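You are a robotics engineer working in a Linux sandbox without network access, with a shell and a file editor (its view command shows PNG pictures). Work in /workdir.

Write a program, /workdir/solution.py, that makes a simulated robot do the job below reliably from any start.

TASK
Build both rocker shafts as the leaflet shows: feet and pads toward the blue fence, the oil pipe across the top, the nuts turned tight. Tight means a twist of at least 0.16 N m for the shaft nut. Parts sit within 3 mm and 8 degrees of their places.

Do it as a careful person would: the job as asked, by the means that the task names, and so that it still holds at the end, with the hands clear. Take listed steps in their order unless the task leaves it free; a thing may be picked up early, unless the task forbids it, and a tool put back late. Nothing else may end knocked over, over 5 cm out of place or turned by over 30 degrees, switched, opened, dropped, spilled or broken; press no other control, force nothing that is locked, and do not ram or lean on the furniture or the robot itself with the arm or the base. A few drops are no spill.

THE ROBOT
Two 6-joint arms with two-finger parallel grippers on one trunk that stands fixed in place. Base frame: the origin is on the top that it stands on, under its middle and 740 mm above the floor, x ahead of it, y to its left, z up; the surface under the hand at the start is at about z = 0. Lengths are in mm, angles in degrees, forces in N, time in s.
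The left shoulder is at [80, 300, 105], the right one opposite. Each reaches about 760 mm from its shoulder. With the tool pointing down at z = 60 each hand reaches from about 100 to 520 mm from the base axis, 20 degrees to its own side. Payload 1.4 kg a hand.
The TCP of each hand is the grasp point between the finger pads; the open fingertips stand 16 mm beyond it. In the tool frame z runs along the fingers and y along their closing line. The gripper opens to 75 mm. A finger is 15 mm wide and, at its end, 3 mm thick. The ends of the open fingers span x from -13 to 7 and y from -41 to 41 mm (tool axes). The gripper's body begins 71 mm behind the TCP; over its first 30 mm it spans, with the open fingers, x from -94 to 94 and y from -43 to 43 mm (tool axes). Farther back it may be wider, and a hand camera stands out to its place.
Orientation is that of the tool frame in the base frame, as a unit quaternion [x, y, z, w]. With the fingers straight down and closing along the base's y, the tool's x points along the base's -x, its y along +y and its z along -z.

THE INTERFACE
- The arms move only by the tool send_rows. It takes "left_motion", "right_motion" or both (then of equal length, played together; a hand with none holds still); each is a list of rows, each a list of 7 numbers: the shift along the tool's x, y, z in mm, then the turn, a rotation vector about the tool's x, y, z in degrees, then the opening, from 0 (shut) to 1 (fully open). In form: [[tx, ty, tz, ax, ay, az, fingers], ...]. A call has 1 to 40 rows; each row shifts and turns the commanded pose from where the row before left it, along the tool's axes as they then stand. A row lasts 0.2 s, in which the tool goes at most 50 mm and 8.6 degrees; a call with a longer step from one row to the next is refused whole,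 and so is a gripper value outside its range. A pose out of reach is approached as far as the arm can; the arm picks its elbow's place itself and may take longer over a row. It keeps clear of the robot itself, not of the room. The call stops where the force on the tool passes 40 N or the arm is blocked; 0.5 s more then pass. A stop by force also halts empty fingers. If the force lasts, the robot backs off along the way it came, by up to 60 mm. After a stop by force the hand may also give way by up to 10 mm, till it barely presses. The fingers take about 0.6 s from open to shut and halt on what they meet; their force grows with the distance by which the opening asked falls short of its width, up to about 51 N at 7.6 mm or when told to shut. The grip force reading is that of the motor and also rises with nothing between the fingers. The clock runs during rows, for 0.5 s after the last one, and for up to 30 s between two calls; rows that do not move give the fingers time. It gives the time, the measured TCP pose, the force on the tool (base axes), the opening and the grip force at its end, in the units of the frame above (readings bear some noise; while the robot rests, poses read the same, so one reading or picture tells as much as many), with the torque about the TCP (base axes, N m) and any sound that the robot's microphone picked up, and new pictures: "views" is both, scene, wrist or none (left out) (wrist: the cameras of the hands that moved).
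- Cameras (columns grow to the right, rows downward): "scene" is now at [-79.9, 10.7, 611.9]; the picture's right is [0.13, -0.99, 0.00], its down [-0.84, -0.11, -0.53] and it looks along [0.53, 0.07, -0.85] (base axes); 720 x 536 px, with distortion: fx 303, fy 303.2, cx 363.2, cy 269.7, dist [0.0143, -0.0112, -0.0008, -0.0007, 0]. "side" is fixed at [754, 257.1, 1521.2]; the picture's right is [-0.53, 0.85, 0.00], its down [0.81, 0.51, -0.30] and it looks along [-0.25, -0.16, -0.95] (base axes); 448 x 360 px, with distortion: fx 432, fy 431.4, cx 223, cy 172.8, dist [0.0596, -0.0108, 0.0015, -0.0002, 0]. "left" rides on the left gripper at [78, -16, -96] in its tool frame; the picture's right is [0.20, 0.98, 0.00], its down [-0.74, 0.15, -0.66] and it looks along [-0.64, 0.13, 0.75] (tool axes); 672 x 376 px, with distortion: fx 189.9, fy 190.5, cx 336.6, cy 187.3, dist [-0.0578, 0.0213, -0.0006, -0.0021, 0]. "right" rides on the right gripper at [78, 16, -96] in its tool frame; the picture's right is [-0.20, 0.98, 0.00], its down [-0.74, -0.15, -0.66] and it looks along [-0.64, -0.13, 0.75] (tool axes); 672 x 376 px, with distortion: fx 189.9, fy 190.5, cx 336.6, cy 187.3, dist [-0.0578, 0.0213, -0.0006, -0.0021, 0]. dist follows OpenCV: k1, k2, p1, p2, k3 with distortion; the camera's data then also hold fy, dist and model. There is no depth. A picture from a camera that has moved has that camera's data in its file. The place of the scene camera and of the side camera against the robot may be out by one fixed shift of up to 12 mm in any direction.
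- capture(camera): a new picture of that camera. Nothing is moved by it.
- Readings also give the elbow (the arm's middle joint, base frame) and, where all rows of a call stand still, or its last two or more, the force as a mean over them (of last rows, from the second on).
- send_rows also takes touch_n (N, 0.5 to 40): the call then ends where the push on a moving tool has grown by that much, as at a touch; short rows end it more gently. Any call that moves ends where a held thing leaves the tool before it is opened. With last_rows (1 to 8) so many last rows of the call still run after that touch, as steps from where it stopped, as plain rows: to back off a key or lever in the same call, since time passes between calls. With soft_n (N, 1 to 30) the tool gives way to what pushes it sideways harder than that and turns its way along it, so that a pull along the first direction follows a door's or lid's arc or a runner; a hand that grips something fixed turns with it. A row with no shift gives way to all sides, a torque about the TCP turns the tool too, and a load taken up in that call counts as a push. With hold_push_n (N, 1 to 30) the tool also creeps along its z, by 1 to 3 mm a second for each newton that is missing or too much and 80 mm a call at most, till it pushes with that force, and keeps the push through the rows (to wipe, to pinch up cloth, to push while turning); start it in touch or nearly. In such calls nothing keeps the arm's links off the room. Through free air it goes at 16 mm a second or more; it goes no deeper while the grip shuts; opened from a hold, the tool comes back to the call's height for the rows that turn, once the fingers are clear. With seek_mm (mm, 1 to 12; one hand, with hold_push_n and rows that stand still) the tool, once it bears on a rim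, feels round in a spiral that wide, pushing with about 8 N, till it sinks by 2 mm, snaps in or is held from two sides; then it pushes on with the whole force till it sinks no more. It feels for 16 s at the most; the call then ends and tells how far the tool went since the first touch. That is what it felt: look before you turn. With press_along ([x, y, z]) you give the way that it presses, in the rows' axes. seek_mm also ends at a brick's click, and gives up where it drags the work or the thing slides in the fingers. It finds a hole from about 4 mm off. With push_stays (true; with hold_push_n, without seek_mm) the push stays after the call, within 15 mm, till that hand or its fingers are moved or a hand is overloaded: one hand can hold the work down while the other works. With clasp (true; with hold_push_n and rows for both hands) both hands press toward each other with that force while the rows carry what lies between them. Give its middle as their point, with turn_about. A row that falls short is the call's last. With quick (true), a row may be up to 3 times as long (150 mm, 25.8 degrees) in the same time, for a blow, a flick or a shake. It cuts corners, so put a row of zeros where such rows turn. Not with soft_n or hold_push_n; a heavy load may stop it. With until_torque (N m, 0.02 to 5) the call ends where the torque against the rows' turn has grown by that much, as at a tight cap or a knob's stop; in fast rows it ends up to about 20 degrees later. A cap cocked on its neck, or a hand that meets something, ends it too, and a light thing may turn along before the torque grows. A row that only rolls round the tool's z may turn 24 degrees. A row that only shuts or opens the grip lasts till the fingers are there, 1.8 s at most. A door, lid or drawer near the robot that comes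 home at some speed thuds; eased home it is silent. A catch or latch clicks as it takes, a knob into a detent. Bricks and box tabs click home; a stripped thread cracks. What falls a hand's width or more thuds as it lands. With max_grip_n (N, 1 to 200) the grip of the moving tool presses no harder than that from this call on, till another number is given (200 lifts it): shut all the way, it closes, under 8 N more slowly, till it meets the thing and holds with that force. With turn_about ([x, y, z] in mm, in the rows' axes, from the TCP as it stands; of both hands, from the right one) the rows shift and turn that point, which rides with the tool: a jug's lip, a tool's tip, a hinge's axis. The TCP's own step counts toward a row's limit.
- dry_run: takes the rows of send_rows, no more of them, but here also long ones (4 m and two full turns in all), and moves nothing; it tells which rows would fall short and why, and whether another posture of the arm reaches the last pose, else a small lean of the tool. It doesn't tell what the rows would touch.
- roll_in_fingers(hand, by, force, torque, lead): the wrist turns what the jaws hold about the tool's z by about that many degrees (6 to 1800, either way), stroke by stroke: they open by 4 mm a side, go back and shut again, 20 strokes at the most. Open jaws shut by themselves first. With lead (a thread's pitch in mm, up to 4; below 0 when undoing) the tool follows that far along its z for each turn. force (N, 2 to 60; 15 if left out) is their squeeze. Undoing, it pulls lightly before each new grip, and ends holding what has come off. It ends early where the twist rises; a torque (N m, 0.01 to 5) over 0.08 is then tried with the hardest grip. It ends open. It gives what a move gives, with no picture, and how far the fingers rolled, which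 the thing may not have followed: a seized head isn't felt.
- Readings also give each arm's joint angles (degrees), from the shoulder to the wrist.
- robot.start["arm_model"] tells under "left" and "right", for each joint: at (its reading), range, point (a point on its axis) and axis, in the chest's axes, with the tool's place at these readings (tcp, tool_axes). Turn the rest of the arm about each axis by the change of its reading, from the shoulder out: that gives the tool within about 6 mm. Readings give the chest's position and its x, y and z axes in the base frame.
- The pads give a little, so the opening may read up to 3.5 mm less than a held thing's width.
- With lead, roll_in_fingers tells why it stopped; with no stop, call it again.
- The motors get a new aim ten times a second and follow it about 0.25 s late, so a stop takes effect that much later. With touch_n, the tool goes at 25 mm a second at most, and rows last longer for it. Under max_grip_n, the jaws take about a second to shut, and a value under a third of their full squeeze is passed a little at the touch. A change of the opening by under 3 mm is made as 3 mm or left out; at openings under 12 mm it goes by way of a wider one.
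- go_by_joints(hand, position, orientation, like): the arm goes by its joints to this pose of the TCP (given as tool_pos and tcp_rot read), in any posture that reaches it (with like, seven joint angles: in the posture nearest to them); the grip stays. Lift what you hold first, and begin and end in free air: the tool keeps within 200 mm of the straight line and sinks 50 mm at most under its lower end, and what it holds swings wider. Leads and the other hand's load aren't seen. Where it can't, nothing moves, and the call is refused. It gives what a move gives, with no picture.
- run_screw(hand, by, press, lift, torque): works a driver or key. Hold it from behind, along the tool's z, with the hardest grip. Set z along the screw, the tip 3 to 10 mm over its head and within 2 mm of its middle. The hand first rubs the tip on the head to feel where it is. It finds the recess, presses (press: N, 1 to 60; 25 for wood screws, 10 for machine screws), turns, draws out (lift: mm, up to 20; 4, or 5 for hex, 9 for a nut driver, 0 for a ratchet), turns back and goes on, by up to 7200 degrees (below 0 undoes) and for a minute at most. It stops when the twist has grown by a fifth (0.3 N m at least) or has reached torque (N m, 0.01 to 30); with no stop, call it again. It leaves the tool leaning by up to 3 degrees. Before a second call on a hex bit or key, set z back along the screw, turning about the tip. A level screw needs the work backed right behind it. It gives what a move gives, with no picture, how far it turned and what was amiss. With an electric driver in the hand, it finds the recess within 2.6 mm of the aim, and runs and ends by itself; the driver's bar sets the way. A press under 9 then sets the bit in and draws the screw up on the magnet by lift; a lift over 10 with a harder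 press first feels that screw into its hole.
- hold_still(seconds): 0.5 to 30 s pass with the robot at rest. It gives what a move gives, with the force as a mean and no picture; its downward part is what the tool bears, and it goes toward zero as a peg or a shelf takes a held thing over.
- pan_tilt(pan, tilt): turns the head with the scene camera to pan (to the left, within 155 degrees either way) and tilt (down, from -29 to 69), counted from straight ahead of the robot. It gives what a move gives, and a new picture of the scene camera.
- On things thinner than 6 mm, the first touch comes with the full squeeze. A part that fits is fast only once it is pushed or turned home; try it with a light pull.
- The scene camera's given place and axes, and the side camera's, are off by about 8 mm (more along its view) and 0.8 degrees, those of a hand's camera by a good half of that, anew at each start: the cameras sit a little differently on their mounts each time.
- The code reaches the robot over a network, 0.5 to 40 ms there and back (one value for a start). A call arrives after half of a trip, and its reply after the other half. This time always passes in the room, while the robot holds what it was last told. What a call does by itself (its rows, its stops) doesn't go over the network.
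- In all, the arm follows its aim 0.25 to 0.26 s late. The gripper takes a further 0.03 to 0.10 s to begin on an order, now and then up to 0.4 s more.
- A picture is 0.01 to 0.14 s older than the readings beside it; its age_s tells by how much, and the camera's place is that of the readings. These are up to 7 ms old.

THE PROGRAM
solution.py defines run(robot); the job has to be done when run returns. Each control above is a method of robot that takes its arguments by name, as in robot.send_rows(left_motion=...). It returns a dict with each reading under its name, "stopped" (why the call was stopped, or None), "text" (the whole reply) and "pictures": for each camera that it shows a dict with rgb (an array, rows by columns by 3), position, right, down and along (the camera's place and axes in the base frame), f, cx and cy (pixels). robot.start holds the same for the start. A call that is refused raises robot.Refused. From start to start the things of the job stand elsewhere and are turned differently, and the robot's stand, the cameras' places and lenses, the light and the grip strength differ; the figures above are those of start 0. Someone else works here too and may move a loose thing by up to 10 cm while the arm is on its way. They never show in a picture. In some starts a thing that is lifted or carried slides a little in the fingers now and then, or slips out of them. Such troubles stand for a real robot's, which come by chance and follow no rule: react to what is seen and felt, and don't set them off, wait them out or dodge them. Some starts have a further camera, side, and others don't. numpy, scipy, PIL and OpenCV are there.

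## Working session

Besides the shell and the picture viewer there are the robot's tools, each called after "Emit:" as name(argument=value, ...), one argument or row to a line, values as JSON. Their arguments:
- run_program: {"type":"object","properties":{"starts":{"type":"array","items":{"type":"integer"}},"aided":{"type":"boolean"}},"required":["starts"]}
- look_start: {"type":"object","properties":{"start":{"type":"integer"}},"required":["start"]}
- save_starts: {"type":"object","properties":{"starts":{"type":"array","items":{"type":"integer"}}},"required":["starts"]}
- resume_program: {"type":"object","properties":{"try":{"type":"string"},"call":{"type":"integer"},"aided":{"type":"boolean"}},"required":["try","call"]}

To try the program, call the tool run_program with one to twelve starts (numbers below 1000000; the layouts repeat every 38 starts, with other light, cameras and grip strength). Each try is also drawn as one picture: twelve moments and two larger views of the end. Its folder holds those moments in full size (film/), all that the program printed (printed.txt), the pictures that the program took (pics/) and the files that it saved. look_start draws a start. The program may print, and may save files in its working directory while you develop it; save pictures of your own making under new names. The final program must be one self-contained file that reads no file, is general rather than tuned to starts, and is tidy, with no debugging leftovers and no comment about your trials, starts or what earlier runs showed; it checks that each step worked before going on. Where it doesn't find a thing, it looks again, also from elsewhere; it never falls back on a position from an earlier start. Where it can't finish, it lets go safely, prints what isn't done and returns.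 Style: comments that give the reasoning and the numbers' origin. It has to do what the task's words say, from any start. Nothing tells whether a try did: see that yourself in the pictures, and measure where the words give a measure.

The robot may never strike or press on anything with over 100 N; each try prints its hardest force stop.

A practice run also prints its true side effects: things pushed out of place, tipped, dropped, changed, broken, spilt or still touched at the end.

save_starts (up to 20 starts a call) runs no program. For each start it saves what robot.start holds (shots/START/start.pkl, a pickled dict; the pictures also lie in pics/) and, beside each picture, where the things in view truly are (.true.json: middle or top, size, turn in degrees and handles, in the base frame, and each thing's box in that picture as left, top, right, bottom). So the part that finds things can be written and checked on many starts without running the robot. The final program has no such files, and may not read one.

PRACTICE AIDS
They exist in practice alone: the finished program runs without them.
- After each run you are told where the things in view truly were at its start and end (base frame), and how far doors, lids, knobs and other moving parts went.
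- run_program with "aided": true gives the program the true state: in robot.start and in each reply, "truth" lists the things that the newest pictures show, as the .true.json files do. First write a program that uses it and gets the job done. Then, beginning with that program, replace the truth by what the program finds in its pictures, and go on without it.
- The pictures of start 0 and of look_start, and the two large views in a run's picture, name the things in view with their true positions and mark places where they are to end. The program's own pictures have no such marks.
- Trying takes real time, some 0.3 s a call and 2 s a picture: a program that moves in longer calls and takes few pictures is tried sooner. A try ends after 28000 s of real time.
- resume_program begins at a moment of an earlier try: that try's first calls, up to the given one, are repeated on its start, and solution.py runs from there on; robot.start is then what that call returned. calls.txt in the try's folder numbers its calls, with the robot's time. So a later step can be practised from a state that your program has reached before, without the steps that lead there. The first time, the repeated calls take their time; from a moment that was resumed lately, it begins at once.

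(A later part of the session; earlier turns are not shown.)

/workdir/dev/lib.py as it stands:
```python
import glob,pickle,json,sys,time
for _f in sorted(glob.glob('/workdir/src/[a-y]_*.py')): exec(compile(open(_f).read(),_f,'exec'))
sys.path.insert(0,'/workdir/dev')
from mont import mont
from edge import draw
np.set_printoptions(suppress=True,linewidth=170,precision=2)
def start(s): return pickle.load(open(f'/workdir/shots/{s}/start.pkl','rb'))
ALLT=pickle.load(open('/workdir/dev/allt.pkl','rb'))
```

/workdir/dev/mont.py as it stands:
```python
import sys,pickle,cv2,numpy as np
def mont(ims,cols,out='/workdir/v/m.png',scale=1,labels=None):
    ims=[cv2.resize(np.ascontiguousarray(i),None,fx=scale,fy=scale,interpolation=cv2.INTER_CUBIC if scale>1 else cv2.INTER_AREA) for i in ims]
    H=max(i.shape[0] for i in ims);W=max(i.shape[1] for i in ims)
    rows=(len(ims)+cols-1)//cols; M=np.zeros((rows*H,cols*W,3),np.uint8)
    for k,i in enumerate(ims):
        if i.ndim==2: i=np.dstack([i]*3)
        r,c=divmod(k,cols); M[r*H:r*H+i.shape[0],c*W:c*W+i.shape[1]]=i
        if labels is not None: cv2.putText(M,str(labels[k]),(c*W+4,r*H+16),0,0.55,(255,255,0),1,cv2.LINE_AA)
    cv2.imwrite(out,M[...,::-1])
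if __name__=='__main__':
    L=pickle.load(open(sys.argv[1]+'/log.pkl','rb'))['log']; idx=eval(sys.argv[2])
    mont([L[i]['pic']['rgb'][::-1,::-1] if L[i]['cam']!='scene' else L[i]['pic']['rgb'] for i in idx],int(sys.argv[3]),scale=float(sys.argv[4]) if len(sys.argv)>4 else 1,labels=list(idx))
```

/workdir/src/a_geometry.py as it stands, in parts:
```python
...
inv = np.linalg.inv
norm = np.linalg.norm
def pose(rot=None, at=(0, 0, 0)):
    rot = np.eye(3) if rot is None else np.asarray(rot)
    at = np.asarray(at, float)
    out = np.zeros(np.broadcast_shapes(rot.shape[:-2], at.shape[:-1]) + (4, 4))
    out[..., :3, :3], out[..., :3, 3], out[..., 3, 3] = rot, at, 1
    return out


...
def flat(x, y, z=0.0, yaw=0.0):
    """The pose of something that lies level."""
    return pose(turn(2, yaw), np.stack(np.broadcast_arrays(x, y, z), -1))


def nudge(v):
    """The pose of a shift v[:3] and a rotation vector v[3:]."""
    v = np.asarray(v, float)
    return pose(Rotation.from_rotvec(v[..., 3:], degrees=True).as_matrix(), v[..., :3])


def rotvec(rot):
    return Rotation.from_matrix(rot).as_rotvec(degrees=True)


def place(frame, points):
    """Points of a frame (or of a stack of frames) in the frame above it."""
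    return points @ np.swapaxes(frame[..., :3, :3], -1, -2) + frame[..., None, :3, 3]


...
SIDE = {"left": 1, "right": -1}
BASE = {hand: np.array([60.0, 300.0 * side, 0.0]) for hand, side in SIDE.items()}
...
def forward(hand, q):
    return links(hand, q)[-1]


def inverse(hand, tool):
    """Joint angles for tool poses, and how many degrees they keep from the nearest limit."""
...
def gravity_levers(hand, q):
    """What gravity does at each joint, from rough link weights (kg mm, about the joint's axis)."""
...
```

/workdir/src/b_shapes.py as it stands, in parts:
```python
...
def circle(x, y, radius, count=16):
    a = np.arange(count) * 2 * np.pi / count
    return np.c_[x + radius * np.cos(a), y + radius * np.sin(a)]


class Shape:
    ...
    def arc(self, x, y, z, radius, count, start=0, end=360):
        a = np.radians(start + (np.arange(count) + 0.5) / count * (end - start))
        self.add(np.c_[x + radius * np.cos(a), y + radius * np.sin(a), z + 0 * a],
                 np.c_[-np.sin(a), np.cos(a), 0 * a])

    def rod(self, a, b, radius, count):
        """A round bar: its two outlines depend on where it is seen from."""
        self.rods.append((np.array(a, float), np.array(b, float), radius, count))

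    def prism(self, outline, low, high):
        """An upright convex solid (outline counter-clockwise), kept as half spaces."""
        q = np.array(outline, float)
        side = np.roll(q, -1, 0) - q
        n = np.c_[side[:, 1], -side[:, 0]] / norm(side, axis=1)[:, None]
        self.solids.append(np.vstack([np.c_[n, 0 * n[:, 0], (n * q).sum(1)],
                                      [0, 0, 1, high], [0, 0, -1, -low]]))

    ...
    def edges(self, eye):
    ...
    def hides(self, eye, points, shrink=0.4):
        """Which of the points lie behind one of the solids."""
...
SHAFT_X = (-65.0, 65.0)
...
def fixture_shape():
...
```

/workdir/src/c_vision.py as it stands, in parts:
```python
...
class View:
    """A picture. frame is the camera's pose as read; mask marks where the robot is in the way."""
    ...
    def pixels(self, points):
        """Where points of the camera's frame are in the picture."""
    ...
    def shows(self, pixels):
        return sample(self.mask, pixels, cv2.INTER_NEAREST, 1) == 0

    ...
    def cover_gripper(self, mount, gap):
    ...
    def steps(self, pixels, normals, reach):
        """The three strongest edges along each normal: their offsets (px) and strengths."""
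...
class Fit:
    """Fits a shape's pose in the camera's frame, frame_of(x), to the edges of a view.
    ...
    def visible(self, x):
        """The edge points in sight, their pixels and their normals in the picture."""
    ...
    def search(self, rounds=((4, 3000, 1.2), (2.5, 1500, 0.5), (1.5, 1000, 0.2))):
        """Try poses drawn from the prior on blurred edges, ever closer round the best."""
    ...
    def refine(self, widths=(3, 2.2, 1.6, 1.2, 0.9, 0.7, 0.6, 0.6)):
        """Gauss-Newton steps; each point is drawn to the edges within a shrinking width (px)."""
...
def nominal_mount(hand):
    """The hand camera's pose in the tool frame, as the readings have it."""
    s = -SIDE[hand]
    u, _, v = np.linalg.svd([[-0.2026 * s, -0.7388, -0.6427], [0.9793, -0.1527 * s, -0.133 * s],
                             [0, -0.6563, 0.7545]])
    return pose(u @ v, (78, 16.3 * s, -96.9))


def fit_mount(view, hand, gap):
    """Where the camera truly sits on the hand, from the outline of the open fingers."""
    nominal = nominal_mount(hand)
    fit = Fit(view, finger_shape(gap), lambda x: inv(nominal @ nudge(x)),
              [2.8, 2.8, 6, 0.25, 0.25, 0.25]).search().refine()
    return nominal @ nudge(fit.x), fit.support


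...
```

Emit:
run_program(
  starts=[0,1,21],
)

```text
start 0: the program ran to its end; ended at 205 s after 139 calls; force stops 0; side effects: none; picture: runs/009_start0/film.png
truly, at the start (base frame, mm): shaft pedestal middle [134.0, -130.0, 11.0], turned -16.0 degrees; thrust washer middle [450.0, -127.0, 14.0], turned -90.0 degrees; inlet rocker middle [592.0, -18.0, 8.0], turned 168.0 degrees; spacer sleeve middle [536.0, -386.0, 12.0], turned -102.0 degrees; inlet rocker middle [264.0, 412.0, 8.0], turned 99.0 degrees; thrust washer middle [450.0, -189.0, 14.0], turned -90.0 degrees; shaft pedestal middle [183.0, -224.0, 11.0], turned -79.0 degrees; shaft pedestal middle [553.0, -175.0, 11.0], turned 27.0 degrees; thrust washer middle [450.0, -251.0, 14.0], turned -90.0 degrees; exhaust rocker middle [99.0, 154.0, 8.0], turned 36.0 degrees; spacer sleeve middle [372.0, -162.0, 12.0], turned 86.0 degrees; exhaust rocker middle [279.0, 248.0, 8.0], turned 47.0 degrees; thrust washer middle [450.0, -313.0, 14.0], turned -90.0 degrees; shaft pedestal middle [282.0, -332.0, 11.0], turned -14.0 degrees; oil pipe middle [170.0, -12.0, 12.0], turned 139.0 degrees; shaft nut middle [523.0, 48.0, 8.0], turned -61.0 degrees
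truly, at the end (base frame, mm): shaft pedestal middle [134.0, -130.0, 11.0], turned -16.0 degrees; thrust washer middle [450.0, -127.0, 14.0], turned -90.0 degrees; inlet rocker middle [592.0, -18.0, 8.0], turned 168.0 degrees; spacer sleeve middle [536.0, -386.0, 12.0], turned -102.0 degrees; inlet rocker middle [264.0, 412.0, 8.0], turned 99.0 degrees; thrust washer middle [450.0, -189.0, 14.0], turned -90.0 degrees; shaft pedestal middle [183.0, -224.0, 11.0], turned -79.0 degrees; shaft pedestal middle [553.0, -175.0, 11.0], turned 27.0 degrees; thrust washer middle [450.0, -251.0, 14.0], turned -90.0 degrees; exhaust rocker middle [99.0, 154.0, 8.0], turned 36.0 degrees; spacer sleeve middle [372.0, -162.0, 12.0], turned 86.0 degrees; exhaust rocker middle [279.0, 248.0, 8.0], turned 47.0 degrees; thrust washer middle [450.0, -313.0, 14.0], turned -90.0 degrees; shaft pedestal middle [282.0, -332.0, 11.0], turned -14.0 degrees; oil pipe middle [170.0, -12.0, 12.0], turned 139.0 degrees; shaft nut middle [523.0, 48.0, 8.0], turned -61.0 degrees
left 95
right 88

start 1: the program ran to its end; ended at 212 s after 139 calls; force stops 0; side effects: none; picture: runs/009_start1/film.png
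truly, at the start (base frame, mm): shaft pedestal middle [263.0, 140.0, 11.0], turned 119.0 degrees; thrust washer middle [450.0, -127.0, 14.0], turned -90.0 degrees; inlet rocker middle [271.0, 421.0, 8.0], turned -134.0 degrees; spacer sleeve middle [117.0, -102.0, 12.0], turned 88.0 degrees; inlet rocker middle [526.0, 52.0, 8.0], turned 22.0 degrees; thrust washer middle [450.0, -189.0, 14.0], turned -90.0 degrees; shaft pedestal middle [347.0, -238.0, 11.0], turned -149.0 degrees; shaft pedestal middle [234.0, -265.0, 11.0], turned -22.0 degrees; thrust washer middle [450.0, -251.0, 14.0], turned -90.0 degrees; exhaust rocker middle [126.0, 75.0, 8.0], turned 126.0 degrees; spacer sleeve middle [659.0, -108.0, 12.0], turned 68.0 degrees; exhaust rocker middle [290.0, 287.0, 8.0], turned 167.0 degrees; thrust washer middle [450.0, -313.0, 14.0], turned -90.0 degrees; shaft pedestal middle [605.0, -270.0, 11.0], turned -88.0 degrees; oil pipe middle [264.0, -35.0, 12.0], turned 70.0 degrees; shaft nut middle [490.0, -49.0, 8.0], turned 14.0 degrees
truly, at the end (base frame, mm): shaft pedestal middle [263.0, 140.0, 11.0], turned 119.0 degrees; thrust washer middle [450.0, -127.0, 14.0], turned -90.0 degrees; inlet rocker middle [271.0, 421.0, 8.0], turned -134.0 degrees; spacer sleeve middle [117.0, -102.0, 12.0], turned 88.0 degrees; inlet rocker middle [526.0, 52.0, 8.0], turned 22.0 degrees; thrust washer middle [450.0, -189.0, 14.0], turned -90.0 degrees; shaft pedestal middle [347.0, -238.0, 11.0], turned -149.0 degrees; shaft pedestal middle [234.0, -265.0, 11.0], turned -22.0 degrees; thrust washer middle [450.0, -251.0, 14.0], turned -90.0 degrees; exhaust rocker middle [126.0, 75.0, 8.0], turned 126.0 degrees; spacer sleeve middle [659.0, -108.0, 12.0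], turned 68.0 degrees; exhaust rocker middle [290.0, 287.0, 8.0], turned 167.0 degrees; thrust washer middle [450.0, -313.0, 14.0], turned -90.0 degrees; shaft pedestal middle [605.0, -270.0, 11.0], turned -88.0 degrees; oil pipe middle [264.0, -35.0, 12.0], turned 70.0 degrees; shaft nut middle [490.0, -49.0, 8.0], turned 14.0 degrees
left 93
right 87

start 21: the program ran to its end; ended at 221 s after 139 calls; force stops 0; side effects: none; picture: runs/009_start21/film.png
truly, at the start (base frame, mm): shaft pedestal middle [422.0, -403.0, 11.0], turned 142.0 degrees; thrust washer middle [450.0, -127.0, 14.0], turned -90.0 degrees; inlet rocker middle [147.0, 183.0, 8.0], turned 174.0 degrees; spacer sleeve middle [640.0, -234.0, 12.0], turned -44.0 degrees; inlet rocker middle [278.0, 194.0, 8.0], turned -154.0 degrees; thrust washer middle [450.0, -189.0, 14.0], turned -90.0 degrees; shaft pedestal middle [194.0, -36.0, 11.0], turned 130.0 degrees; shaft pedestal middle [272.0, -248.0, 11.0], turned 157.0 degrees; thrust washer middle [450.0, -251.0, 14.0], turned -90.0 degrees; exhaust rocker middle [324.0, 445.0, 8.0], turned 20.0 degrees; spacer sleeve middle [519.0, -283.0, 12.0], turned -64.0 degrees; exhaust rocker middle [280.0, 317.0, 8.0], turned 123.0 degrees; thrust washer middle [450.0, -313.0, 14.0], turned -90.0 degrees; shaft pedestal middle [524.0, -71.0, 11.0], turned 113.0 degrees; oil pipe middle [461.0, 157.0, 12.0], turned -71.0 degrees; shaft nut middle [501.0, 11.0, 8.0], turned 36.0 degrees
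truly, at the end (base frame, mm): shaft pedestal middle [422.0, -403.0, 11.0], turned 142.0 degrees; thrust washer middle [450.0, -127.0, 14.0], turned -90.0 degrees; inlet rocker middle [147.0, 183.0, 8.0], turned 174.0 degrees; spacer sleeve middle [640.0, -234.0, 12.0], turned -44.0 degrees; inlet rocker middle [278.0, 194.0, 8.0], turned -154.0 degrees; thrust washer middle [450.0, -189.0, 14.0], turned -90.0 degrees; shaft pedestal middle [194.0, -36.0, 11.0], turned 130.0 degrees; shaft pedestal middle [272.0, -248.0, 11.0], turned 157.0 degrees; thrust washer middle [450.0, -251.0, 14.0], turned -90.0 degrees; exhaust rocker middle [324.0, 445.0, 8.0], turned 20.0 degrees; spacer sleeve middle [519.0, -283.0, 12.0], turned -64.0 degrees; exhaust rocker middle [280.0, 317.0, 8.0], turned 123.0 degrees; thrust washer middle [450.0, -313.0, 14.0], turned -90.0 degrees; shaft pedestal middle [524.0, -71.0, 11.0], turned 113.0 degrees; oil pipe middle [461.0, 157.0, 12.0], turned -71.0 degrees; shaft nut middle [501.0, 11.0, 8.0], turned 36.0 degrees
left 95
right 88
```

```bash
cd /workdir; cat > dev/t3.py <<'E'
from lib import *
L=pickle.load(open('runs/009_start0/log.pkl','rb'))['log']
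idx=[i for i,l in enumerate(L) if l['tag']!='fix']; print(idx,[L[i]['tag'] for i in idx])
mont([L[i]['pic']['rgb'][::-1,::-1] if L[i]['cam']!='scene' else L[i]['pic']['rgb'][60:436,:672] for i in idx+[0,10,20]],3,scale=0.75,labels=idx+[0,10,20])
E
python3 dev/t3.py
```

```text
[28, 29, 58, 59, 60, 61, 62] ['mast', 'base', 'mast', 'base', 'scene', 'scene', 'scene']
```

View /workdir/v/m.png

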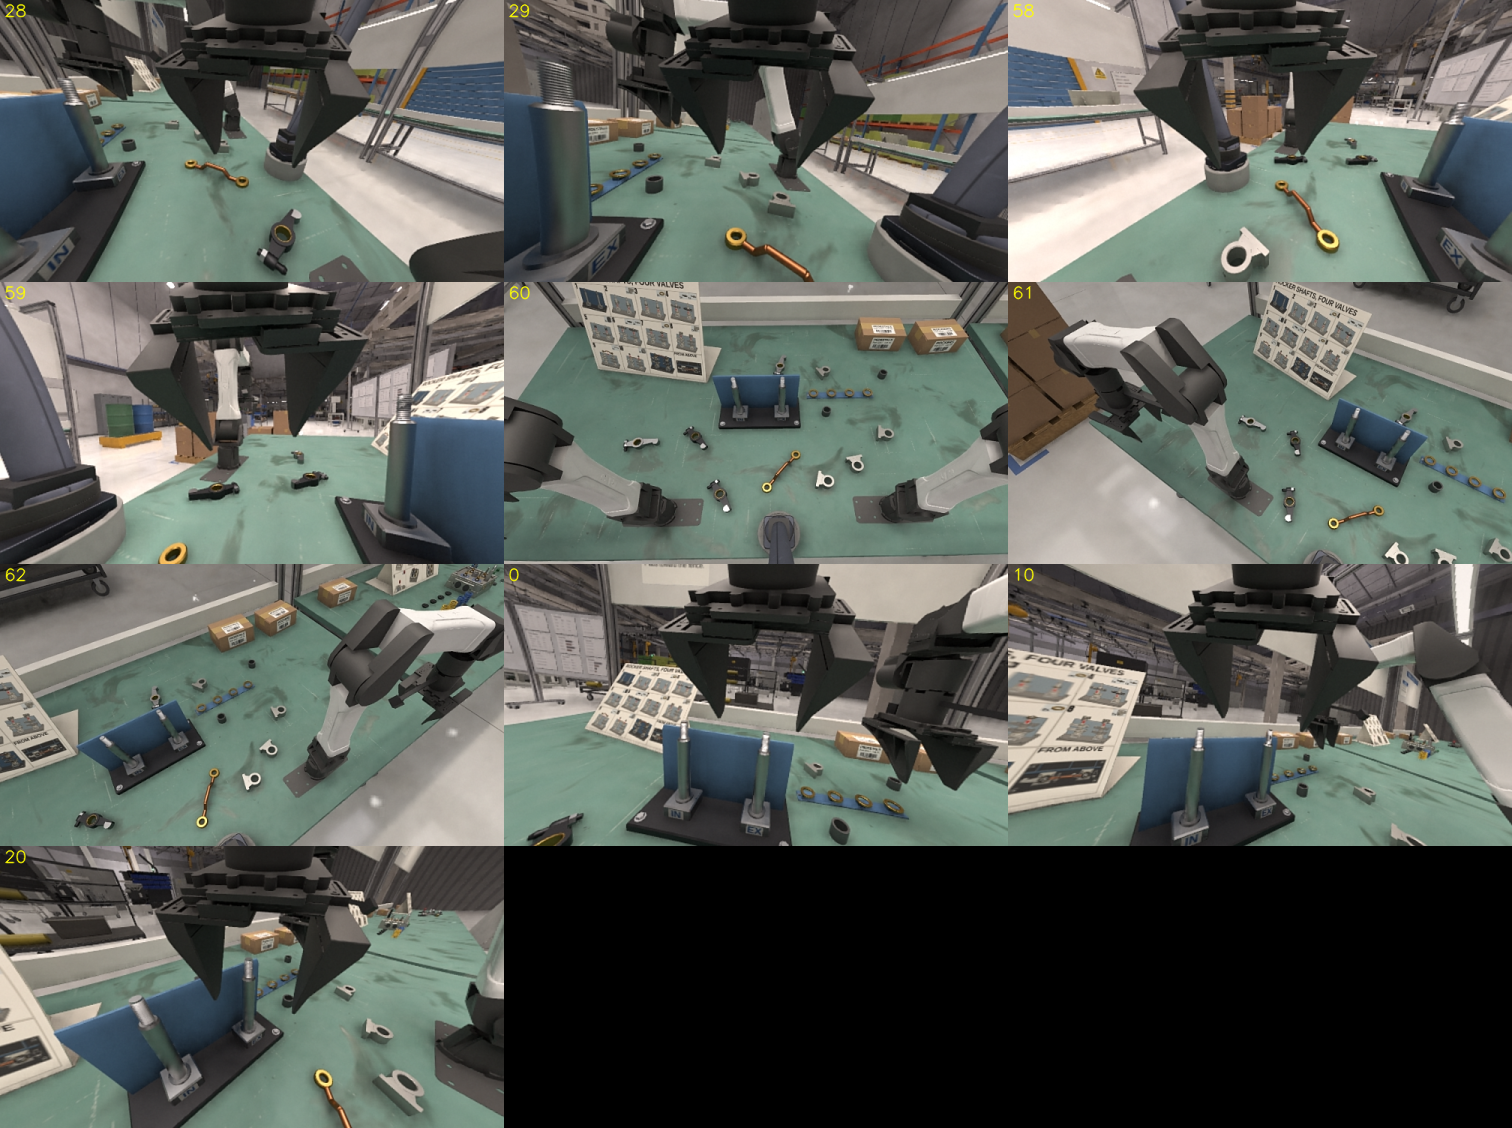

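```bash
cd /workdir; cat > dev/cal1.py <<'E'
from lib import *
out={}
for s in (0,1,21):
    D=pickle.load(open(f'runs/009_start{s}/log.pkl','rb')); L=D['log']; F=D['F']; shape=fixture_shape()
    for h in ('left','right'):
        M,sup=fit_mount(View(D['start']['pictures'][h]),h,75); off=np.zeros(6); res=[]; views=[l for l in L if l['tag']=='fix' and l['h']==h]
        for rnd in range(2):
            res=[]
            for l in views:
                v=View(l['pic']); v.cover_gripper(M,75); T=v.frame@inv(nominal_mount(h)); q=inverse(h,T)[0]; T0=forward(h,q+off)
                sg=[8,8,8,3,3,3] if rnd==0 else [4,4,4,1.2,1.2,1.2]
                f=Fit(v,shape,lambda x:inv(T0@nudge(x)@M)@F,sg).search(((6,4000,1.2),(4,2000,0.5),(2.5,1500,0.25),(1.5,1000,0.1))).refine()
                res.append(dict(q=q,T=T0@nudge(f.x),sup=f.support,n=f.count,info=f.information,qc=l['qc'],dir=l['dir'],pic=l['pic'],M=M))
            good=[r for r in res if r['sup']>0.6]; dq=np.array([inverse(h,r['T'])[0]-r['q'] for r in good]); off=np.median(dq,0)
        print(s,h,len(good),'off',off,'sd',dq.std(0),'sup',np.round([r['sup'] for r in res],1).tolist())
        out[s,h]=dict(F=F,res=res,M=M)
pickle.dump(out,open('dev/cal1.pkl','wb'))
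E
time python3 dev/cal1.py
```

```text
0 left 28 off [-1.88 -0.44  1.35  0.8  -2.99 -3.76] sd [0.71 1.22 1.38 1.56 0.74 0.8 ] sup [0.7, 0.7, 0.7, 0.6, 0.6, 0.6, 0.7, 0.7, 0.7, 0.7, 0.7, 0.7, 0.7, 0.7, 0.6, 0.7, 0.7, 0.7, 0.7, 0.7, 0.7, 0.6, 0.6, 0.7, 0.7, 0.7, 0.7, 0.7]
0 right 27 off [ 3.07 -1.85  2.19 -2.06  1.08 -4.79] sd [0.98 1.38 1.82 1.96 1.32 0.72] sup [0.8, 0.7, 0.7, 0.7, 0.7, 0.6, 0.7, 0.7, 0.7, 0.7, 0.6, 0.7, 0.7, 0.6, 0.7, 0.7, 0.7, 0.7, 0.7, 0.7, 0.7, 0.7, 0.8, 0.7, 0.6, 0.6, 0.7, 0.7]
1 left 19 off [ 0.52  0.98  0.02  0.21 -1.29  3.42] sd [1.25 0.66 0.71 1.05 0.98 1.57] sup [0.7, 0.7, 0.6, 0.6, 0.6, 0.6, 0.7, 0.7, 0.7, 0.6, 0.6, 0.7, 0.6, 0.6, 0.7, 0.6, 0.6, 0.6, 0.7, 0.6, 0.7, 0.6, 0.6, 0.7, 0.6, 0.6, 0.7, 0.7]
1 right 26 off [ 2.76 -2.57  1.66 -3.19  0.95  5.59] sd [1.29 2.03 2.8  3.03 1.59 0.93] sup [0.7, 0.7, 0.7, 0.6, 0.6, 0.6, 0.6, 0.6, 0.7, 0.4, 0.6, 0.7, 0.7, 0.6, 0.6, 0.7, 0.7, 0.7, 0.7, 0.7, 0.7, 0.6, 0.7, 0.6, 0.6, 0.6, 0.6, 0.7]
21 left 15 off [2.39 0.39 0.54 1.34 0.42 3.19] sd [1.49 0.6  0.88 0.89 1.7  0.92] sup [0.6, 0.6, 0.6, 0.5, 0.4, 0.4, 0.6, 0.6, 0.6, 0.6, 0.6, 0.6, 0.7, 0.5, 0.6, 0.6, 0.5, 0.6, 0.6, 0.6, 0.5, 0.6, 0.6, 0.5, 0.6, 0.6, 0.6, 0.6]
21 right 27 off [ 1.24  0.59 -0.56 -0.87  1.3  -0.08] sd [0.57 0.96 1.71 1.66 0.65 0.64] sup [0.7, 0.7, 0.7, 0.7, 0.7, 0.6, 0.6, 0.7, 0.7, 0.6, 0.6, 0.8, 0.7, 0.6, 0.6, 0.7, 0.7, 0.6, 0.7, 0.7, 0.7, 0.7, 0.7, 0.7, 0.7, 0.6, 0.6, 0.7]
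real	0m47.625s
user	0m46.463s
sys	0m2.352s
```

```bash
cd /workdir; cat > dev/cal2.py <<'E'
from lib import *
from scipy.optimize import least_squares
out=pickle.load(open('dev/cal1.pkl','rb'))
def model(h,p,R,use):
    q=np.array([r['q'] for r in R]); qc=np.array([r['qc'] for r in R]); lev=gravity_levers(h,q)
    dq=np.zeros_like(q)+p[:6]
    if 'g' in use: dq=dq+p[6:12]*lev/[1,1000,1000,100,100,100]
    if 'b' in use: dq=dq+p[12:18]*np.sign(qc-q)
    if 's' in use: dq=dq+p[30:36]*q/100
    if 'w' in use: dq=dq+p[36:42]*np.sin(np.radians(q))+p[42:48]*np.cos(np.radians(q))
    if 'k' in use: dq=dq+p[48:54]*np.tanh(lev/[1,100,100,10,10,10])
    T=forward(h,q+dq)
    if 't' in use: T=T@nudge(p[18:24])
    if 'B' in use: T=pose(at=BASE[h])@nudge(p[24:30])@pose(at=-BASE[h])@T
    return T
NP=54
for use in ('','t','g','b','B','s','w','k','gt','gtB','gtb','gtk','gts','gtw'):
    line=[]
    for s in (0,1,21):
        Rs={h:[r for r in out[s,h]['res'] if r['sup']>0.55] for h in SIDE}; F=out[s,'left']['F']
        def res(p):
            F2=F@flat(p[0],p[1],0,p[2]); o=[]
            for k,h in enumerate(SIDE):
                T=F2@inv(F)@np.array([r['T'] for r in Rs[h]]); D=inv(T)@model(h,p[3+NP*k:3+NP*(k+1)],Rs[h],use)
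                o.append(np.c_[D[:,:3,3],rotvec(D[:,:3,:3])])
            return np.vstack(o)
        r=least_squares(lambda p:np.r_[(res(p)*[1,1,1,3,3,3]).ravel(),p*0.1],np.zeros(3+2*NP),loss='soft_l1',max_nfev=12)
        e=res(r.x); line.append((1.48*np.median(np.abs(e[:,:3])).round(2),1.48*np.median(np.abs(e[:,3:])).round(3)))
        if use in('gt','gtb'):
            for k in (0,1): p=r.x[3+NP*k:3+NP*(k+1)]; print('   ',s,r.x[:3],'off',p[:6],'g',p[7:12],'t',p[18:24],p[12:18] if 'b' in use else '')
    print(repr(use),np.array(line).ravel())
E
time python3 dev/cal2.py
```

```text
'' [2.03 0.43 2.32 0.46 1.57 0.48]
't' [1.75 0.38 1.47 0.45 1.7  0.39]
'g' [1.84 0.42 1.63 0.5  1.3  0.44]
'b' [1.54 0.41 1.89 0.42 1.35 0.46]
'B' [1.6  0.38 2.07 0.35 1.58 0.4 ]
's' [1.47 0.46 1.66 0.5  1.27 0.36]
'w' [1.15 0.37 1.55 0.46 1.23 0.41]
'k' [1.91 0.45 1.79 0.43 1.48 0.41]
    0 [-3.18  6.64  0.37] off [-0.39 -0.31  2.85  0.42 -2.14 -1.33] g [ 0.08 -4.02  1.08 -1.08 -0.35] t [-0.21 -0.07  3.06 -0.73  0.35 -1.28] 
    0 [-3.18  6.64  0.37] off [ 1.4  -0.9   1.32 -2.74 -0.12 -3.94] g [ 0.29 -0.53  0.67  0.69 -0.33] t [-0.67 -1.01  1.93  0.61  0.47 -3.02] 
    1 [-10.72  -1.16   2.53] off [ 1.42 -0.73  3.35  0.79 -1.46  1.31] g [ 0.45 -4.61  1.12 -0.34 -0.52] t [ 0.43  0.95  1.62 -0.45  0.08  0.56] 
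    1 [-10.72  -1.16   2.53] off [ 2.33 -1.04  3.44 -4.88 -0.63  1.9 ] g [ 0.5  -5.03  1.21  2.22 -0.05] t [ 2.77  1.87 -2.7   0.67 -0.06  0.44] 
    21 [ 0.23 -8.77  0.79] off [ 0.62 -0.49  2.55  2.86 -0.35  0.56] g [ 0.66 -4.94  1.63  1.19  0.48] t [ 0.02  0.28  4.79 -0.28 -0.08  0.34] 
    21 [ 0.23 -8.77  0.79] off [ 1.79 -1.21  3.82 -1.45  0.7  -0.1 ] g [ 0.51 -5.24  1.38  2.09 -0.96] t [-1.97  0.33  0.37  0.56 -0.03 -0.36] 
'gt' [1.57 0.39 1.17 0.41 1.2  0.45]
'gtB' [1.2  0.35 1.23 0.37 1.11 0.4 ]
    0 [-3.86  7.9   0.43] off [-0.26 -0.18  2.56  0.43 -2.2  -1.22] g [ 0.12 -3.73  1.11 -0.57  0.14] t [-0.39  0.08  3.17 -0.63  0.29 -1.29] [-0.26 -0.12 -0.04  0.01 -0.1  -0.12]
    0 [-3.86  7.9   0.43] off [ 1.39 -0.35  0.65 -2.68 -0.15 -4.08] g [ 0.02  0.03  0.64  0.7  -0.03] t [-0.59 -1.19  1.6   0.62  0.32 -2.98] [-0.32  0.01 -0.02 -0.03 -0.18 -0.06]
    1 [-10.51  -0.27   2.49] off [ 1.4  -0.49  2.44  0.91 -1.5   1.41] g [ 0.42 -3.45  1.01  0.01  0.16] t [ 0.62  1.11  1.9  -0.4   0.02  0.55] [-0.21 -0.15 -0.04 -0.03 -0.07 -0.13]
    1 [-10.51  -0.27   2.49] off [ 2.23 -0.8   3.09 -4.85 -0.65  1.85] g [ 0.35 -4.67  1.11  2.35  0.08] t [ 3.24  1.77 -3.1   0.67 -0.08  0.47] [-0.15 -0.01 -0.05  0.   -0.01  0.04]
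    21 [ 0.76 -8.24  0.74] off [ 0.5  -0.18  2.64  2.92 -0.43  0.6 ] g [ 0.37 -5.41  1.73  1.8   0.74] t [-0.64  0.41  4.93 -0.33 -0.37  0.28] [-0.26 -0.01 -0.07 -0.09 -0.26 -0.1 ]
    21 [ 0.76 -8.24  0.74] off [ 1.68 -1.15  3.77 -1.45  0.69 -0.14] g [ 0.42 -5.12  1.31  2.12 -0.68] t [-1.76  0.28  0.24  0.54 -0.01 -0.35] [-0.05  0.02 -0.05 -0.01  0.04  0.02]
'gtb' [1.24 0.33 1.04 0.34 1.07 0.4 ]
'gtk' [1.47 0.39 1.14 0.4  1.15 0.43]
'gts' [1.36 0.37 1.15 0.41 0.87 0.38]
'gtw' [1.21 0.34 1.18 0.36 1.01 0.34]
real	0m57.037s
user	1m41.224s
sys	0m0.182s
```

```bash
cd /workdir; sed -n 1,200p dev/edge.py | grep -n "def draw" -A12; cat > dev/cal3.py <<'E'
from lib import *
out=pickle.load(open('dev/cal1.pkl','rb'))
for key in ((0,'left'),(0,'right'),(21,'right')):
    R=out[key]['res']; h=key[1]
    for r in R[:9]:
        D=inv(r['T'])@forward(h,r['q']); print(key,'dq',inverse(h,r['T'])[0]-r['q'],'lag',r['qc']-r['q'],'D',D[:3,3],rotvec(D[:3,:3]))
ims=[]
for key,i in (((0,'left'),0),((0,'left'),12),((21,'right'),11),((21,'left'),15)):
    r=out[key]['res'][i]; v=View(r['pic']); v.cover_gripper(r['M'],75)
    f=Fit(v,fixture_shape(),lambda x:inv(r['T']@r['M'])@out[key]['F'],[1.]); P,px,n=f.visible(0)
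    c=px.mean(0).astype(int); x0=int(np.clip(c[0]-130,0,672-260)); y0=int(np.clip(c[1]-95,0,376-190))
    im=cv2.resize(v.rgb[y0:y0+190,x0:x0+260],None,fx=3,fy=3,interpolation=cv2.INTER_CUBIC)
    for p in px: cv2.circle(im,tuple(np.round((p-[x0,y0]+0.5)*3-0.5).astype(int)),1,(255,0,0),-1)
    ims.append(im[::-1,::-1])
mont(ims,2)
E
python3 dev/cal3.py
```

```text
62:def draw(rgb,uv,sc=2,col=(255,0,0),box=None):
63-    im=cv2.resize((255*(rgb/255.)**.75).astype(np.uint8),None,fx=sc,fy=sc,interpolation=cv2.INTER_CUBIC)
64-    for u in uv: cv2.circle(im,tuple(int(v) for v in np.clip(((u+.5)*sc-.5)*16,-1e6,1e6)),16,col,-1,cv2.LINE_AA,4)
65-    return im
(0, 'left') dq [-1.49  0.34  0.45  1.9  -2.95 -3.47] lag [-0.08  0.42  1.07 -0.92 -0.91 -0.77] D [-6.38 -2.93  0.25] [2.69 0.94 0.87]
(0, 'left') dq [-1.32  0.83  0.01  2.15 -2.9  -3.69] lag [-0.71 -1.15 -1.13 -0.48 -1.08 -0.87] D [-5.92 -2.41 -1.26] [3.   0.8  1.05]
(0, 'left') dq [-1.55  0.35  0.29  1.93 -2.82 -3.46] lag [ 0.41  1.4  -0.1   1.38  0.81  0.5 ] D [-6.3  -2.32  1.23] [2.39 0.94 0.86]
(0, 'left') dq [-2.11 -1.69  1.6   1.02 -3.65 -3.29] lag [ 0.63 -0.82  1.21 -1.23  0.94  0.78] D [-11.83   6.34   0.59] [ 1.46 -1.94  2.55]
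(0, 'left') dq [-1.55 -2.12  2.5   0.01 -3.12 -3.51] lag [-0.43 -0.36 -1.61 -0.6  -0.48 -0.29] D [-13.43   5.17  -0.18] [ 1.57 -1.37  2.83]
(0, 'left') dq [-1.89 -1.5   1.39  1.1  -3.33 -3.03] lag [0.92 0.3  0.55 1.31 0.98 1.07] D [-10.84   5.96   0.86] [ 1.29 -1.84  2.51]
(0, 'left') dq [-2.74 -2.03  3.23 -2.18 -2.4  -5.44] lag [-0.31  0.44 -1.11  0.89 -0.53  0.93] D [ 0.05  9.84 -8.97] [-0.35 -2.51  2.54]
(0, 'left') dq [-2.66 -1.97  3.34 -2.27 -2.16 -5.28] lag [-0.12 -1.08 -0.79 -0.51 -0.58 -0.27] D [ 0.11  9.54 -9.83] [-0.44 -2.37  2.48]
(0, 'left') dq [-3.22 -1.97  3.31 -2.26 -2.68 -5.55] lag [0.92 0.2  1.16 0.54 0.61 1.45] D [ 1.47  9.77 -9.6 ] [-0.51 -2.7   2.21]
(0, 'right') dq [ 3.28 -2.44  3.65 -3.34  1.93 -4.62] lag [ 0.08 -0.5  -1.66 -0.64 -0.57 -0.73] D [ 3.25 -9.94 -1.93] [-1.13  1.73  7.79]
(0, 'right') dq [ 3.46 -2.29  3.46 -3.22  1.71 -4.79] lag [-0.46 -0.93 -0.81 -1.38 -0.7  -0.64] D [  4.17 -11.3   -2.08] [-0.85  1.71  8.13]
(0, 'right') dq [ 3.07 -2.45  3.3  -3.09  1.58 -4.95] lag [0.42 0.72 1.06 0.39 0.5  0.68] D [ 4.3  -9.65 -0.1 ] [-0.69  1.9   7.87]
(0, 'right') dq [ 3.97 -1.75  1.77 -2.06  3.05 -6.24] lag [ 0.52 -0.52  0.97 -1.33 -0.43  0.56] D [ 2.46 -5.59 -1.48] [-0.    1.53  8.72]
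(0, 'right') dq [ 4.7  -1.93  1.31 -1.34  3.49 -5.46] lag [-0.14 -0.81 -0.93 -1.23 -0.27 -0.5 ] D [ 3.73 -8.16 -0.32] [0.17 1.37 8.44]
(0, 'right') dq [ 4.96 -2.35  2.28 -2.39  4.16 -5.7 ] lag [0.07 0.16 1.12 1.11 0.13 0.53] D [ 2.67 -8.49 -0.88] [-0.18  1.85  8.52]
(0, 'right') dq [ 1.91  0.45 -1.29  1.35 -0.12 -4.68] lag [ 0.19  0.95 -1.26  0.82  0.73  0.78] D [-3.35 -6.88  8.14] [ 1.22 -0.32  6.29]
(0, 'right') dq [ 2.51  0.74 -1.36  1.42  0.25 -4.3 ] lag [-0.12 -1.12 -1.1  -0.79 -0.4  -0.48] D [-5.07 -9.3   9.35] [ 1.2  -0.08  6.53]
(0, 'right') dq [ 2.1   0.48 -1.13  1.07  0.28 -4.64] lag [0.48 1.14 0.62 0.98 1.07 1.1 ] D [-3.68 -7.53  8.01] [ 1.14 -0.05  6.28]
(21, 'right') dq [ 0.55  1.73 -2.04  0.24  0.8  -0.65] lag [-0.13 -1.33  0.52 -0.01  0.9   0.48] D [ 1.39 -7.1  -0.53] [-0.1   0.8   1.19]
(21, 'right') dq [ 0.43  1.98 -2.35  0.38  0.73 -0.98] lag [-0.37 -1.33 -1.13 -0.38 -0.79 -0.79] D [ 1.96 -7.63 -0.1 ] [-0.15  0.73  1.41]
(21, 'right') dq [ 0.67  0.6  -0.49 -0.97  1.05 -0.53] lag [0.22 1.11 0.33 0.88 0.64 0.53] D [ 0.92 -5.53 -1.75] [0.62 1.2  1.15]
(21, 'right') dq [ 0.96  0.57 -0.23 -0.87  1.41 -0.44] lag [ 0.36 -0.62  0.44 -0.19 -0.92 -0.8 ] D [ 3.08  0.67 -2.55] [-0.65  0.3   1.05]
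(21, 'right') dq [ 1.24  0.84 -0.65 -0.5   1.28 -0.41] lag [-0.47 -0.45 -1.67 -0.75 -1.01 -0.62] D [ 4.11 -0.85 -2.47] [-0.27  0.09  1.16]
(21, 'right') dq [ 1.04  0.48 -0.11 -1.03  1.3  -0.57] lag [0.   0.44 0.51 1.31 0.26 0.52] D [ 3.17  0.15 -2.71] [-0.47  0.43  1.22]
(21, 'right') dq [ 1.73 -0.66  0.96 -3.49  1.35  1.13] lag [-0.37  0.95 -1.7   1.2  -0.96 -0.98] D [-1.75  4.06 -6.17] [-0.19 -1.62  2.46]
(21, 'right') dq [ 1.78 -0.39  0.73 -3.4   1.32  1.2 ] lag [-0.35 -1.06 -1.07 -0.63 -1.2  -0.47] D [-1.94  4.82 -6.43] [-0.08 -1.68  2.3 ]
(21, 'right') dq [ 1.36 -0.6   0.77 -3.14  1.34  0.87] lag [ 0.2   0.91  0.21  1.27  0.8  -0.04] D [-2.05  4.07 -4.6 ] [-0.25 -1.54  2.36]
```

View /workdir/v/m.png

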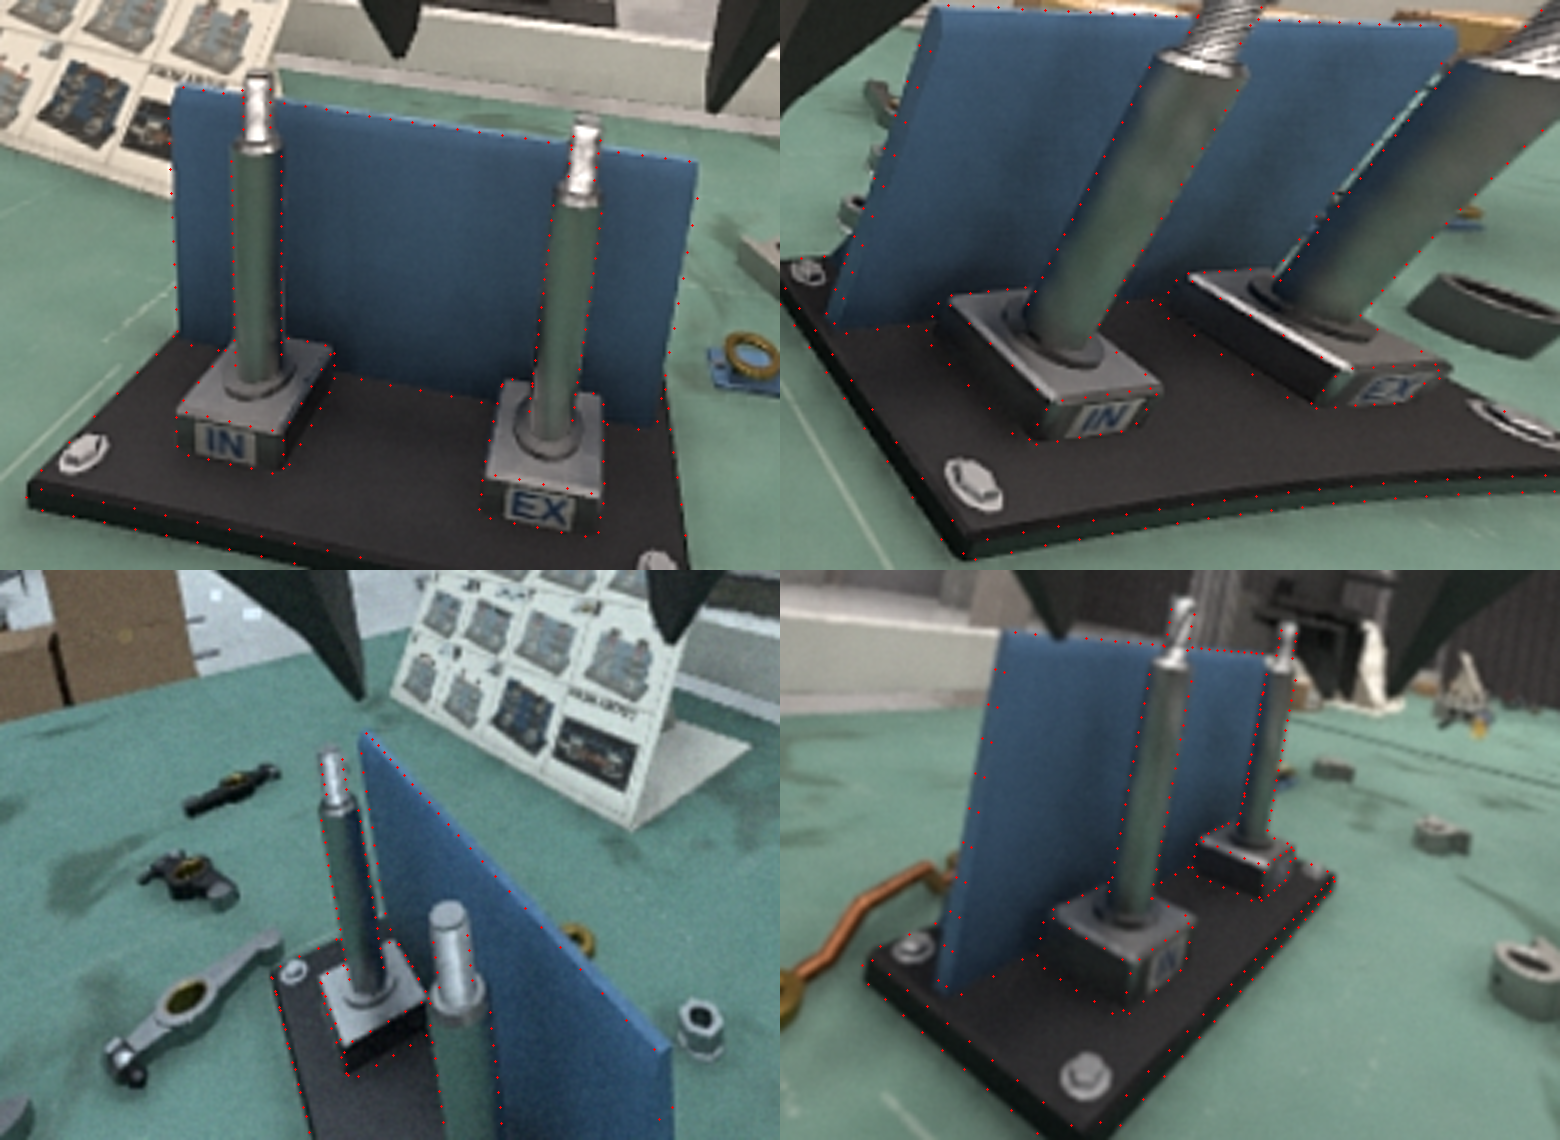

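```bash
cd /workdir; cat > dev/ba.py <<'E'
from lib import *
def ba(make,w0,sig,items,widths=(1.6,1.2,0.9,0.7,0.6,0.6,0.6),pose_sig=(5,5,5,2,2,2),verbose=True):
    """items: dicts with view, C (shape frame in camera), optional pivot. Refines w and each C."""
    names=list(w0); w=np.array([w0[k] for k in names],float); w00=w.copy(); sg=np.array([sig.get(k,3.0) for k in names])
    for width in widths:
        mk=lambda w: make(**dict(zip(names,w)))
        S=mk(w); Sd=[mk(w+0.02*e) for e in np.eye(len(w))]
        H=np.diag(1/sg**2); g=-(w-w00)/sg**2; back=[]; sup=[]; rms=[]
        for it in items:
            v,C=it['view'],it['C']; eye=inv(C)[:3,3]; P,Tn=S.edges(eye); seen=place(C,P); px=v.pixels(seen)
            keep=(seen[:,2]>15)&v.shows(px)&~S.hides(eye,P)
            run=v.pixels(place(C,P+0.1*Tn))-px; run/=norm(run,axis=1)[:,None]+1e-12; n=(run[:,::-1]*[-1,1])[keep]; px=px[keep]
            if keep.sum()<8: back.append(None); continue
            off,st=v.steps(px,n,np.ceil(2.5*width+1)); sh=np.minimum(st,0.3)**2*np.exp(-0.5*(off/(1.5*width))**2); tot=sh.sum(1); miss=(sh*off).sum(1)/(tot+1e-9); tr=tot/(tot+0.008)/width**2
            A=((v.pixels(place(C@nudge(0.01*np.eye(6)),P[keep]))-px)*n).sum(2).T/0.01
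            B=np.array([((v.pixels(place(C,s.edges(eye)[0][keep]))-px)*n).sum(1)/0.02 for s in Sd]).T
            ps=np.array(it.get('sig',pose_sig),float); Haa=A.T@(A*tr[:,None])+np.diag(1/ps**2); Hab=A.T@(B*tr[:,None]); ga=A.T@(tr*miss)-it.setdefault('x',np.zeros(6))/ps**2
            K=np.linalg.solve(Haa,Hab); k0=np.linalg.solve(Haa,ga); H+=B.T@(B*tr[:,None])-Hab.T@K; g+=B.T@(tr*miss)-Hab.T@k0; back.append((k0,K))
            it['sup']=(tr*width**2).mean(); it['px']=px; it['tr']=tr*width**2; it['keep']=keep; it['miss']=miss; sup.append(it['sup']); rms.append(np.sqrt((tr*miss**2).sum()/tr.sum()))
        dw=np.linalg.solve(H,g); w+=dw
        for it,b in zip(items,back):
            if b is not None: d=b[0]-b[1]@dw; it['C']=it['C']@nudge(d); it['x']=it['x']+d
    res=dict(zip(names,w))
    if verbose: print('sup %.2f rms %.2f'%(np.mean(sup),np.mean(rms)),' '.join('%s=%.2f'%kv for kv in res.items()))
    return res
def overlay(it,sc=3,size=(260,190),flip=True):
    v,px=it['view'],it['px']; c=((px.min(0)+px.max(0))/2).astype(int); H,W=v.rgb.shape[:2]; x0=int(np.clip(c[0]-size[0]//2,0,W-size[0])); y0=int(np.clip(c[1]-size[1]//2,0,H-size[1]))
    im=cv2.resize((255*(v.rgb[y0:y0+size[1],x0:x0+size[0]]/255.)**.75).astype(np.uint8),None,fx=sc,fy=sc,interpolation=cv2.INTER_CUBIC)
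    for p,t in zip(px,it.get('tr',np.ones(len(px)))): cv2.circle(im,tuple(np.round(((p-[x0,y0]+0.5)*sc-0.5)*16).astype(int)),16,(255,0,0) if t>0.4 else (0,255,255),-1,cv2.LINE_AA,4)
    return im[::-1,::-1] if flip else im
E
cat > dev/cal4.py <<'E'
from ba import *
out=pickle.load(open('dev/cal1.pkl','rb'))
W=dict(px0=-134.2,px1=124.1,py0=-43.2,py1=75.5,pz=9.7,pb=0.5,pzb=0,fx0=-129.5,fx1=116.2,fy0=31,fy1=36,fz=148,fyt=34,ffoot=31,bx=23,by0=-21,by1=25,bz=31.4,bb=0.5,bossr=14.5,bossz=35,sr=9.2,shz=142,shr=9.2,tr=5.8,tz=171,trr=5.3,lx=-122,rx=112,by=-31,wr=8,wz=11,ztop=10)
def make(px0,px1,py0,py1,pz,pb,pzb,fx0,fx1,fy0,fy1,fz,fyt,ffoot,bx,by0,by1,bz,bb,bossr,bossz,sr,shz,shr,tr,tz,trr,lx,rx,by,wr,wz,ztop):
    s=Shape()
    def ring(x0,x1,y0,y1,z,c):
        k=[(x0,y0),(x1,y0),(x1,y1),(x0,y1)]
        for i in range(4): s.line((*k[i],z),(*k[(i+1)%4],z),c[i%2])
        return k
    ring(px0,px1,py0,py1,pz,(20,10)); k=ring(px0-pb,px1+pb,py0-pb,py1+pb,pzb,(20,10)); s.prism([(px0,py0),(px1,py0),(px1,py1),(px0,py1)],pzb,pz)
    s.prism([(fx0,fy0),(fx1,fy0),(fx1,fy1),(fx0,fy1)],10,fz-2)
    s.line((fx0,fyt,fz),(fx1,fyt,fz),24); s.line((fx0,ffoot,ztop),(fx1,ffoot,ztop),16)
    for x in (fx0,fx1):
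        for y in (fy0,fy1): s.line((x,y,10),(x,y,fz-8),10)
    for x in SHAFT_X:
        k=ring(x-bx,x+bx,by0,by1,bz,(5,5)); s.prism(k,10,bz)
        for c in k: s.line((*c,12),(*c,bz-2),3)
        ring(x-bx-bb,x+bx+bb,by0-bb,by1+bb,ztop,(4,4))
        s.arc(x,0,bossz,bossr,12)
        s.prism(circle(x,0,sr),30,shz); s.prism(circle(x,0,tr),shz,tz)
        s.rod((x,0,40),(x,0,140),sr,16); s.rod((x,0,149),(x,0,169),tr,5); s.arc(x,0,shz,shr,12); s.arc(x,0,tz,trr,8)
    for x in (lx,rx): s.arc(x,by,wz,wr,12)
    return s
if __name__=='__main__':
  allit=[]
  for s in (0,1,21):
    items=[]
    for h in SIDE:
        for r in out[s,h]['res']:
            if r['sup']>0.5:
                v=View(r['pic']); v.cover_gripper(r['M'],75); items.append(dict(view=v,C=inv(r['T']@r['M'])@out[s,h]['F'],r=r,F=out[s,h]['F']))
    w=ba(make,W,dict(pzb=0.01),items,widths=(2.5,2,1.6,1.2,0.9,0.7,0.6,0.6,0.6),pose_sig=(20,20,20,5,5,5))
    for it in items: it['r']['T']=it['F']@inv(it['C'])@inv(it['r']['M'])
    allit+=[items[12],items[-9]]
  pickle.dump(out,open('dev/cal4.pkl','wb'))
  mont([overlay(it) for it in allit[:4]],2)
E
time python3 dev/cal4.py
```

```text
sup 0.72 rms 0.54 px0=-134.71 px1=124.81 py0=-44.68 py1=74.78 pz=10.09 pb=-0.56 pzb=-0.00 fx0=-129.08 fx1=115.07 fy0=31.35 fy1=37.38 fz=148.74 fyt=36.71 ffoot=29.75 bx=23.88 by0=-22.27 by1=24.24 bz=31.95 bb=-0.50 bossr=14.66 bossz=34.27 sr=9.66 shz=143.82 shr=9.20 tr=5.25 tz=173.07 trr=2.53 lx=-121.71 rx=111.73 by=-31.66 wr=8.11 wz=13.17 ztop=12.70
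sup 0.68 rms 0.57 px0=-135.08 px1=124.88 py0=-44.61 py1=75.23 pz=9.45 pb=-0.39 pzb=-0.00 fx0=-130.14 fx1=115.88 fy0=33.70 fy1=36.09 fz=148.39 fyt=37.10 ffoot=30.09 bx=24.11 by0=-22.51 by1=24.95 bz=31.50 bb=0.01 bossr=14.69 bossz=33.94 sr=9.71 shz=143.53 shr=9.46 tr=5.35 tz=173.89 trr=5.05 lx=-121.85 rx=111.78 by=-31.63 wr=8.31 wz=12.69 ztop=12.24
sup 0.68 rms 0.58 px0=-134.79 px1=124.56 py0=-44.58 py1=75.00 pz=9.64 pb=-0.52 pzb=-0.00 fx0=-129.41 fx1=115.58 fy0=32.45 fy1=36.46 fz=148.33 fyt=36.90 ffoot=29.81 bx=24.02 by0=-22.32 by1=25.41 bz=31.47 bb=-0.29 bossr=14.57 bossz=33.97 sr=9.69 shz=143.47 shr=9.38 tr=5.32 tz=173.67 trr=4.99 lx=-121.80 rx=111.72 by=-31.61 wr=8.31 wz=12.92 ztop=12.59
real	0m22.272s
user	0m21.916s
sys	0m0.499s
```

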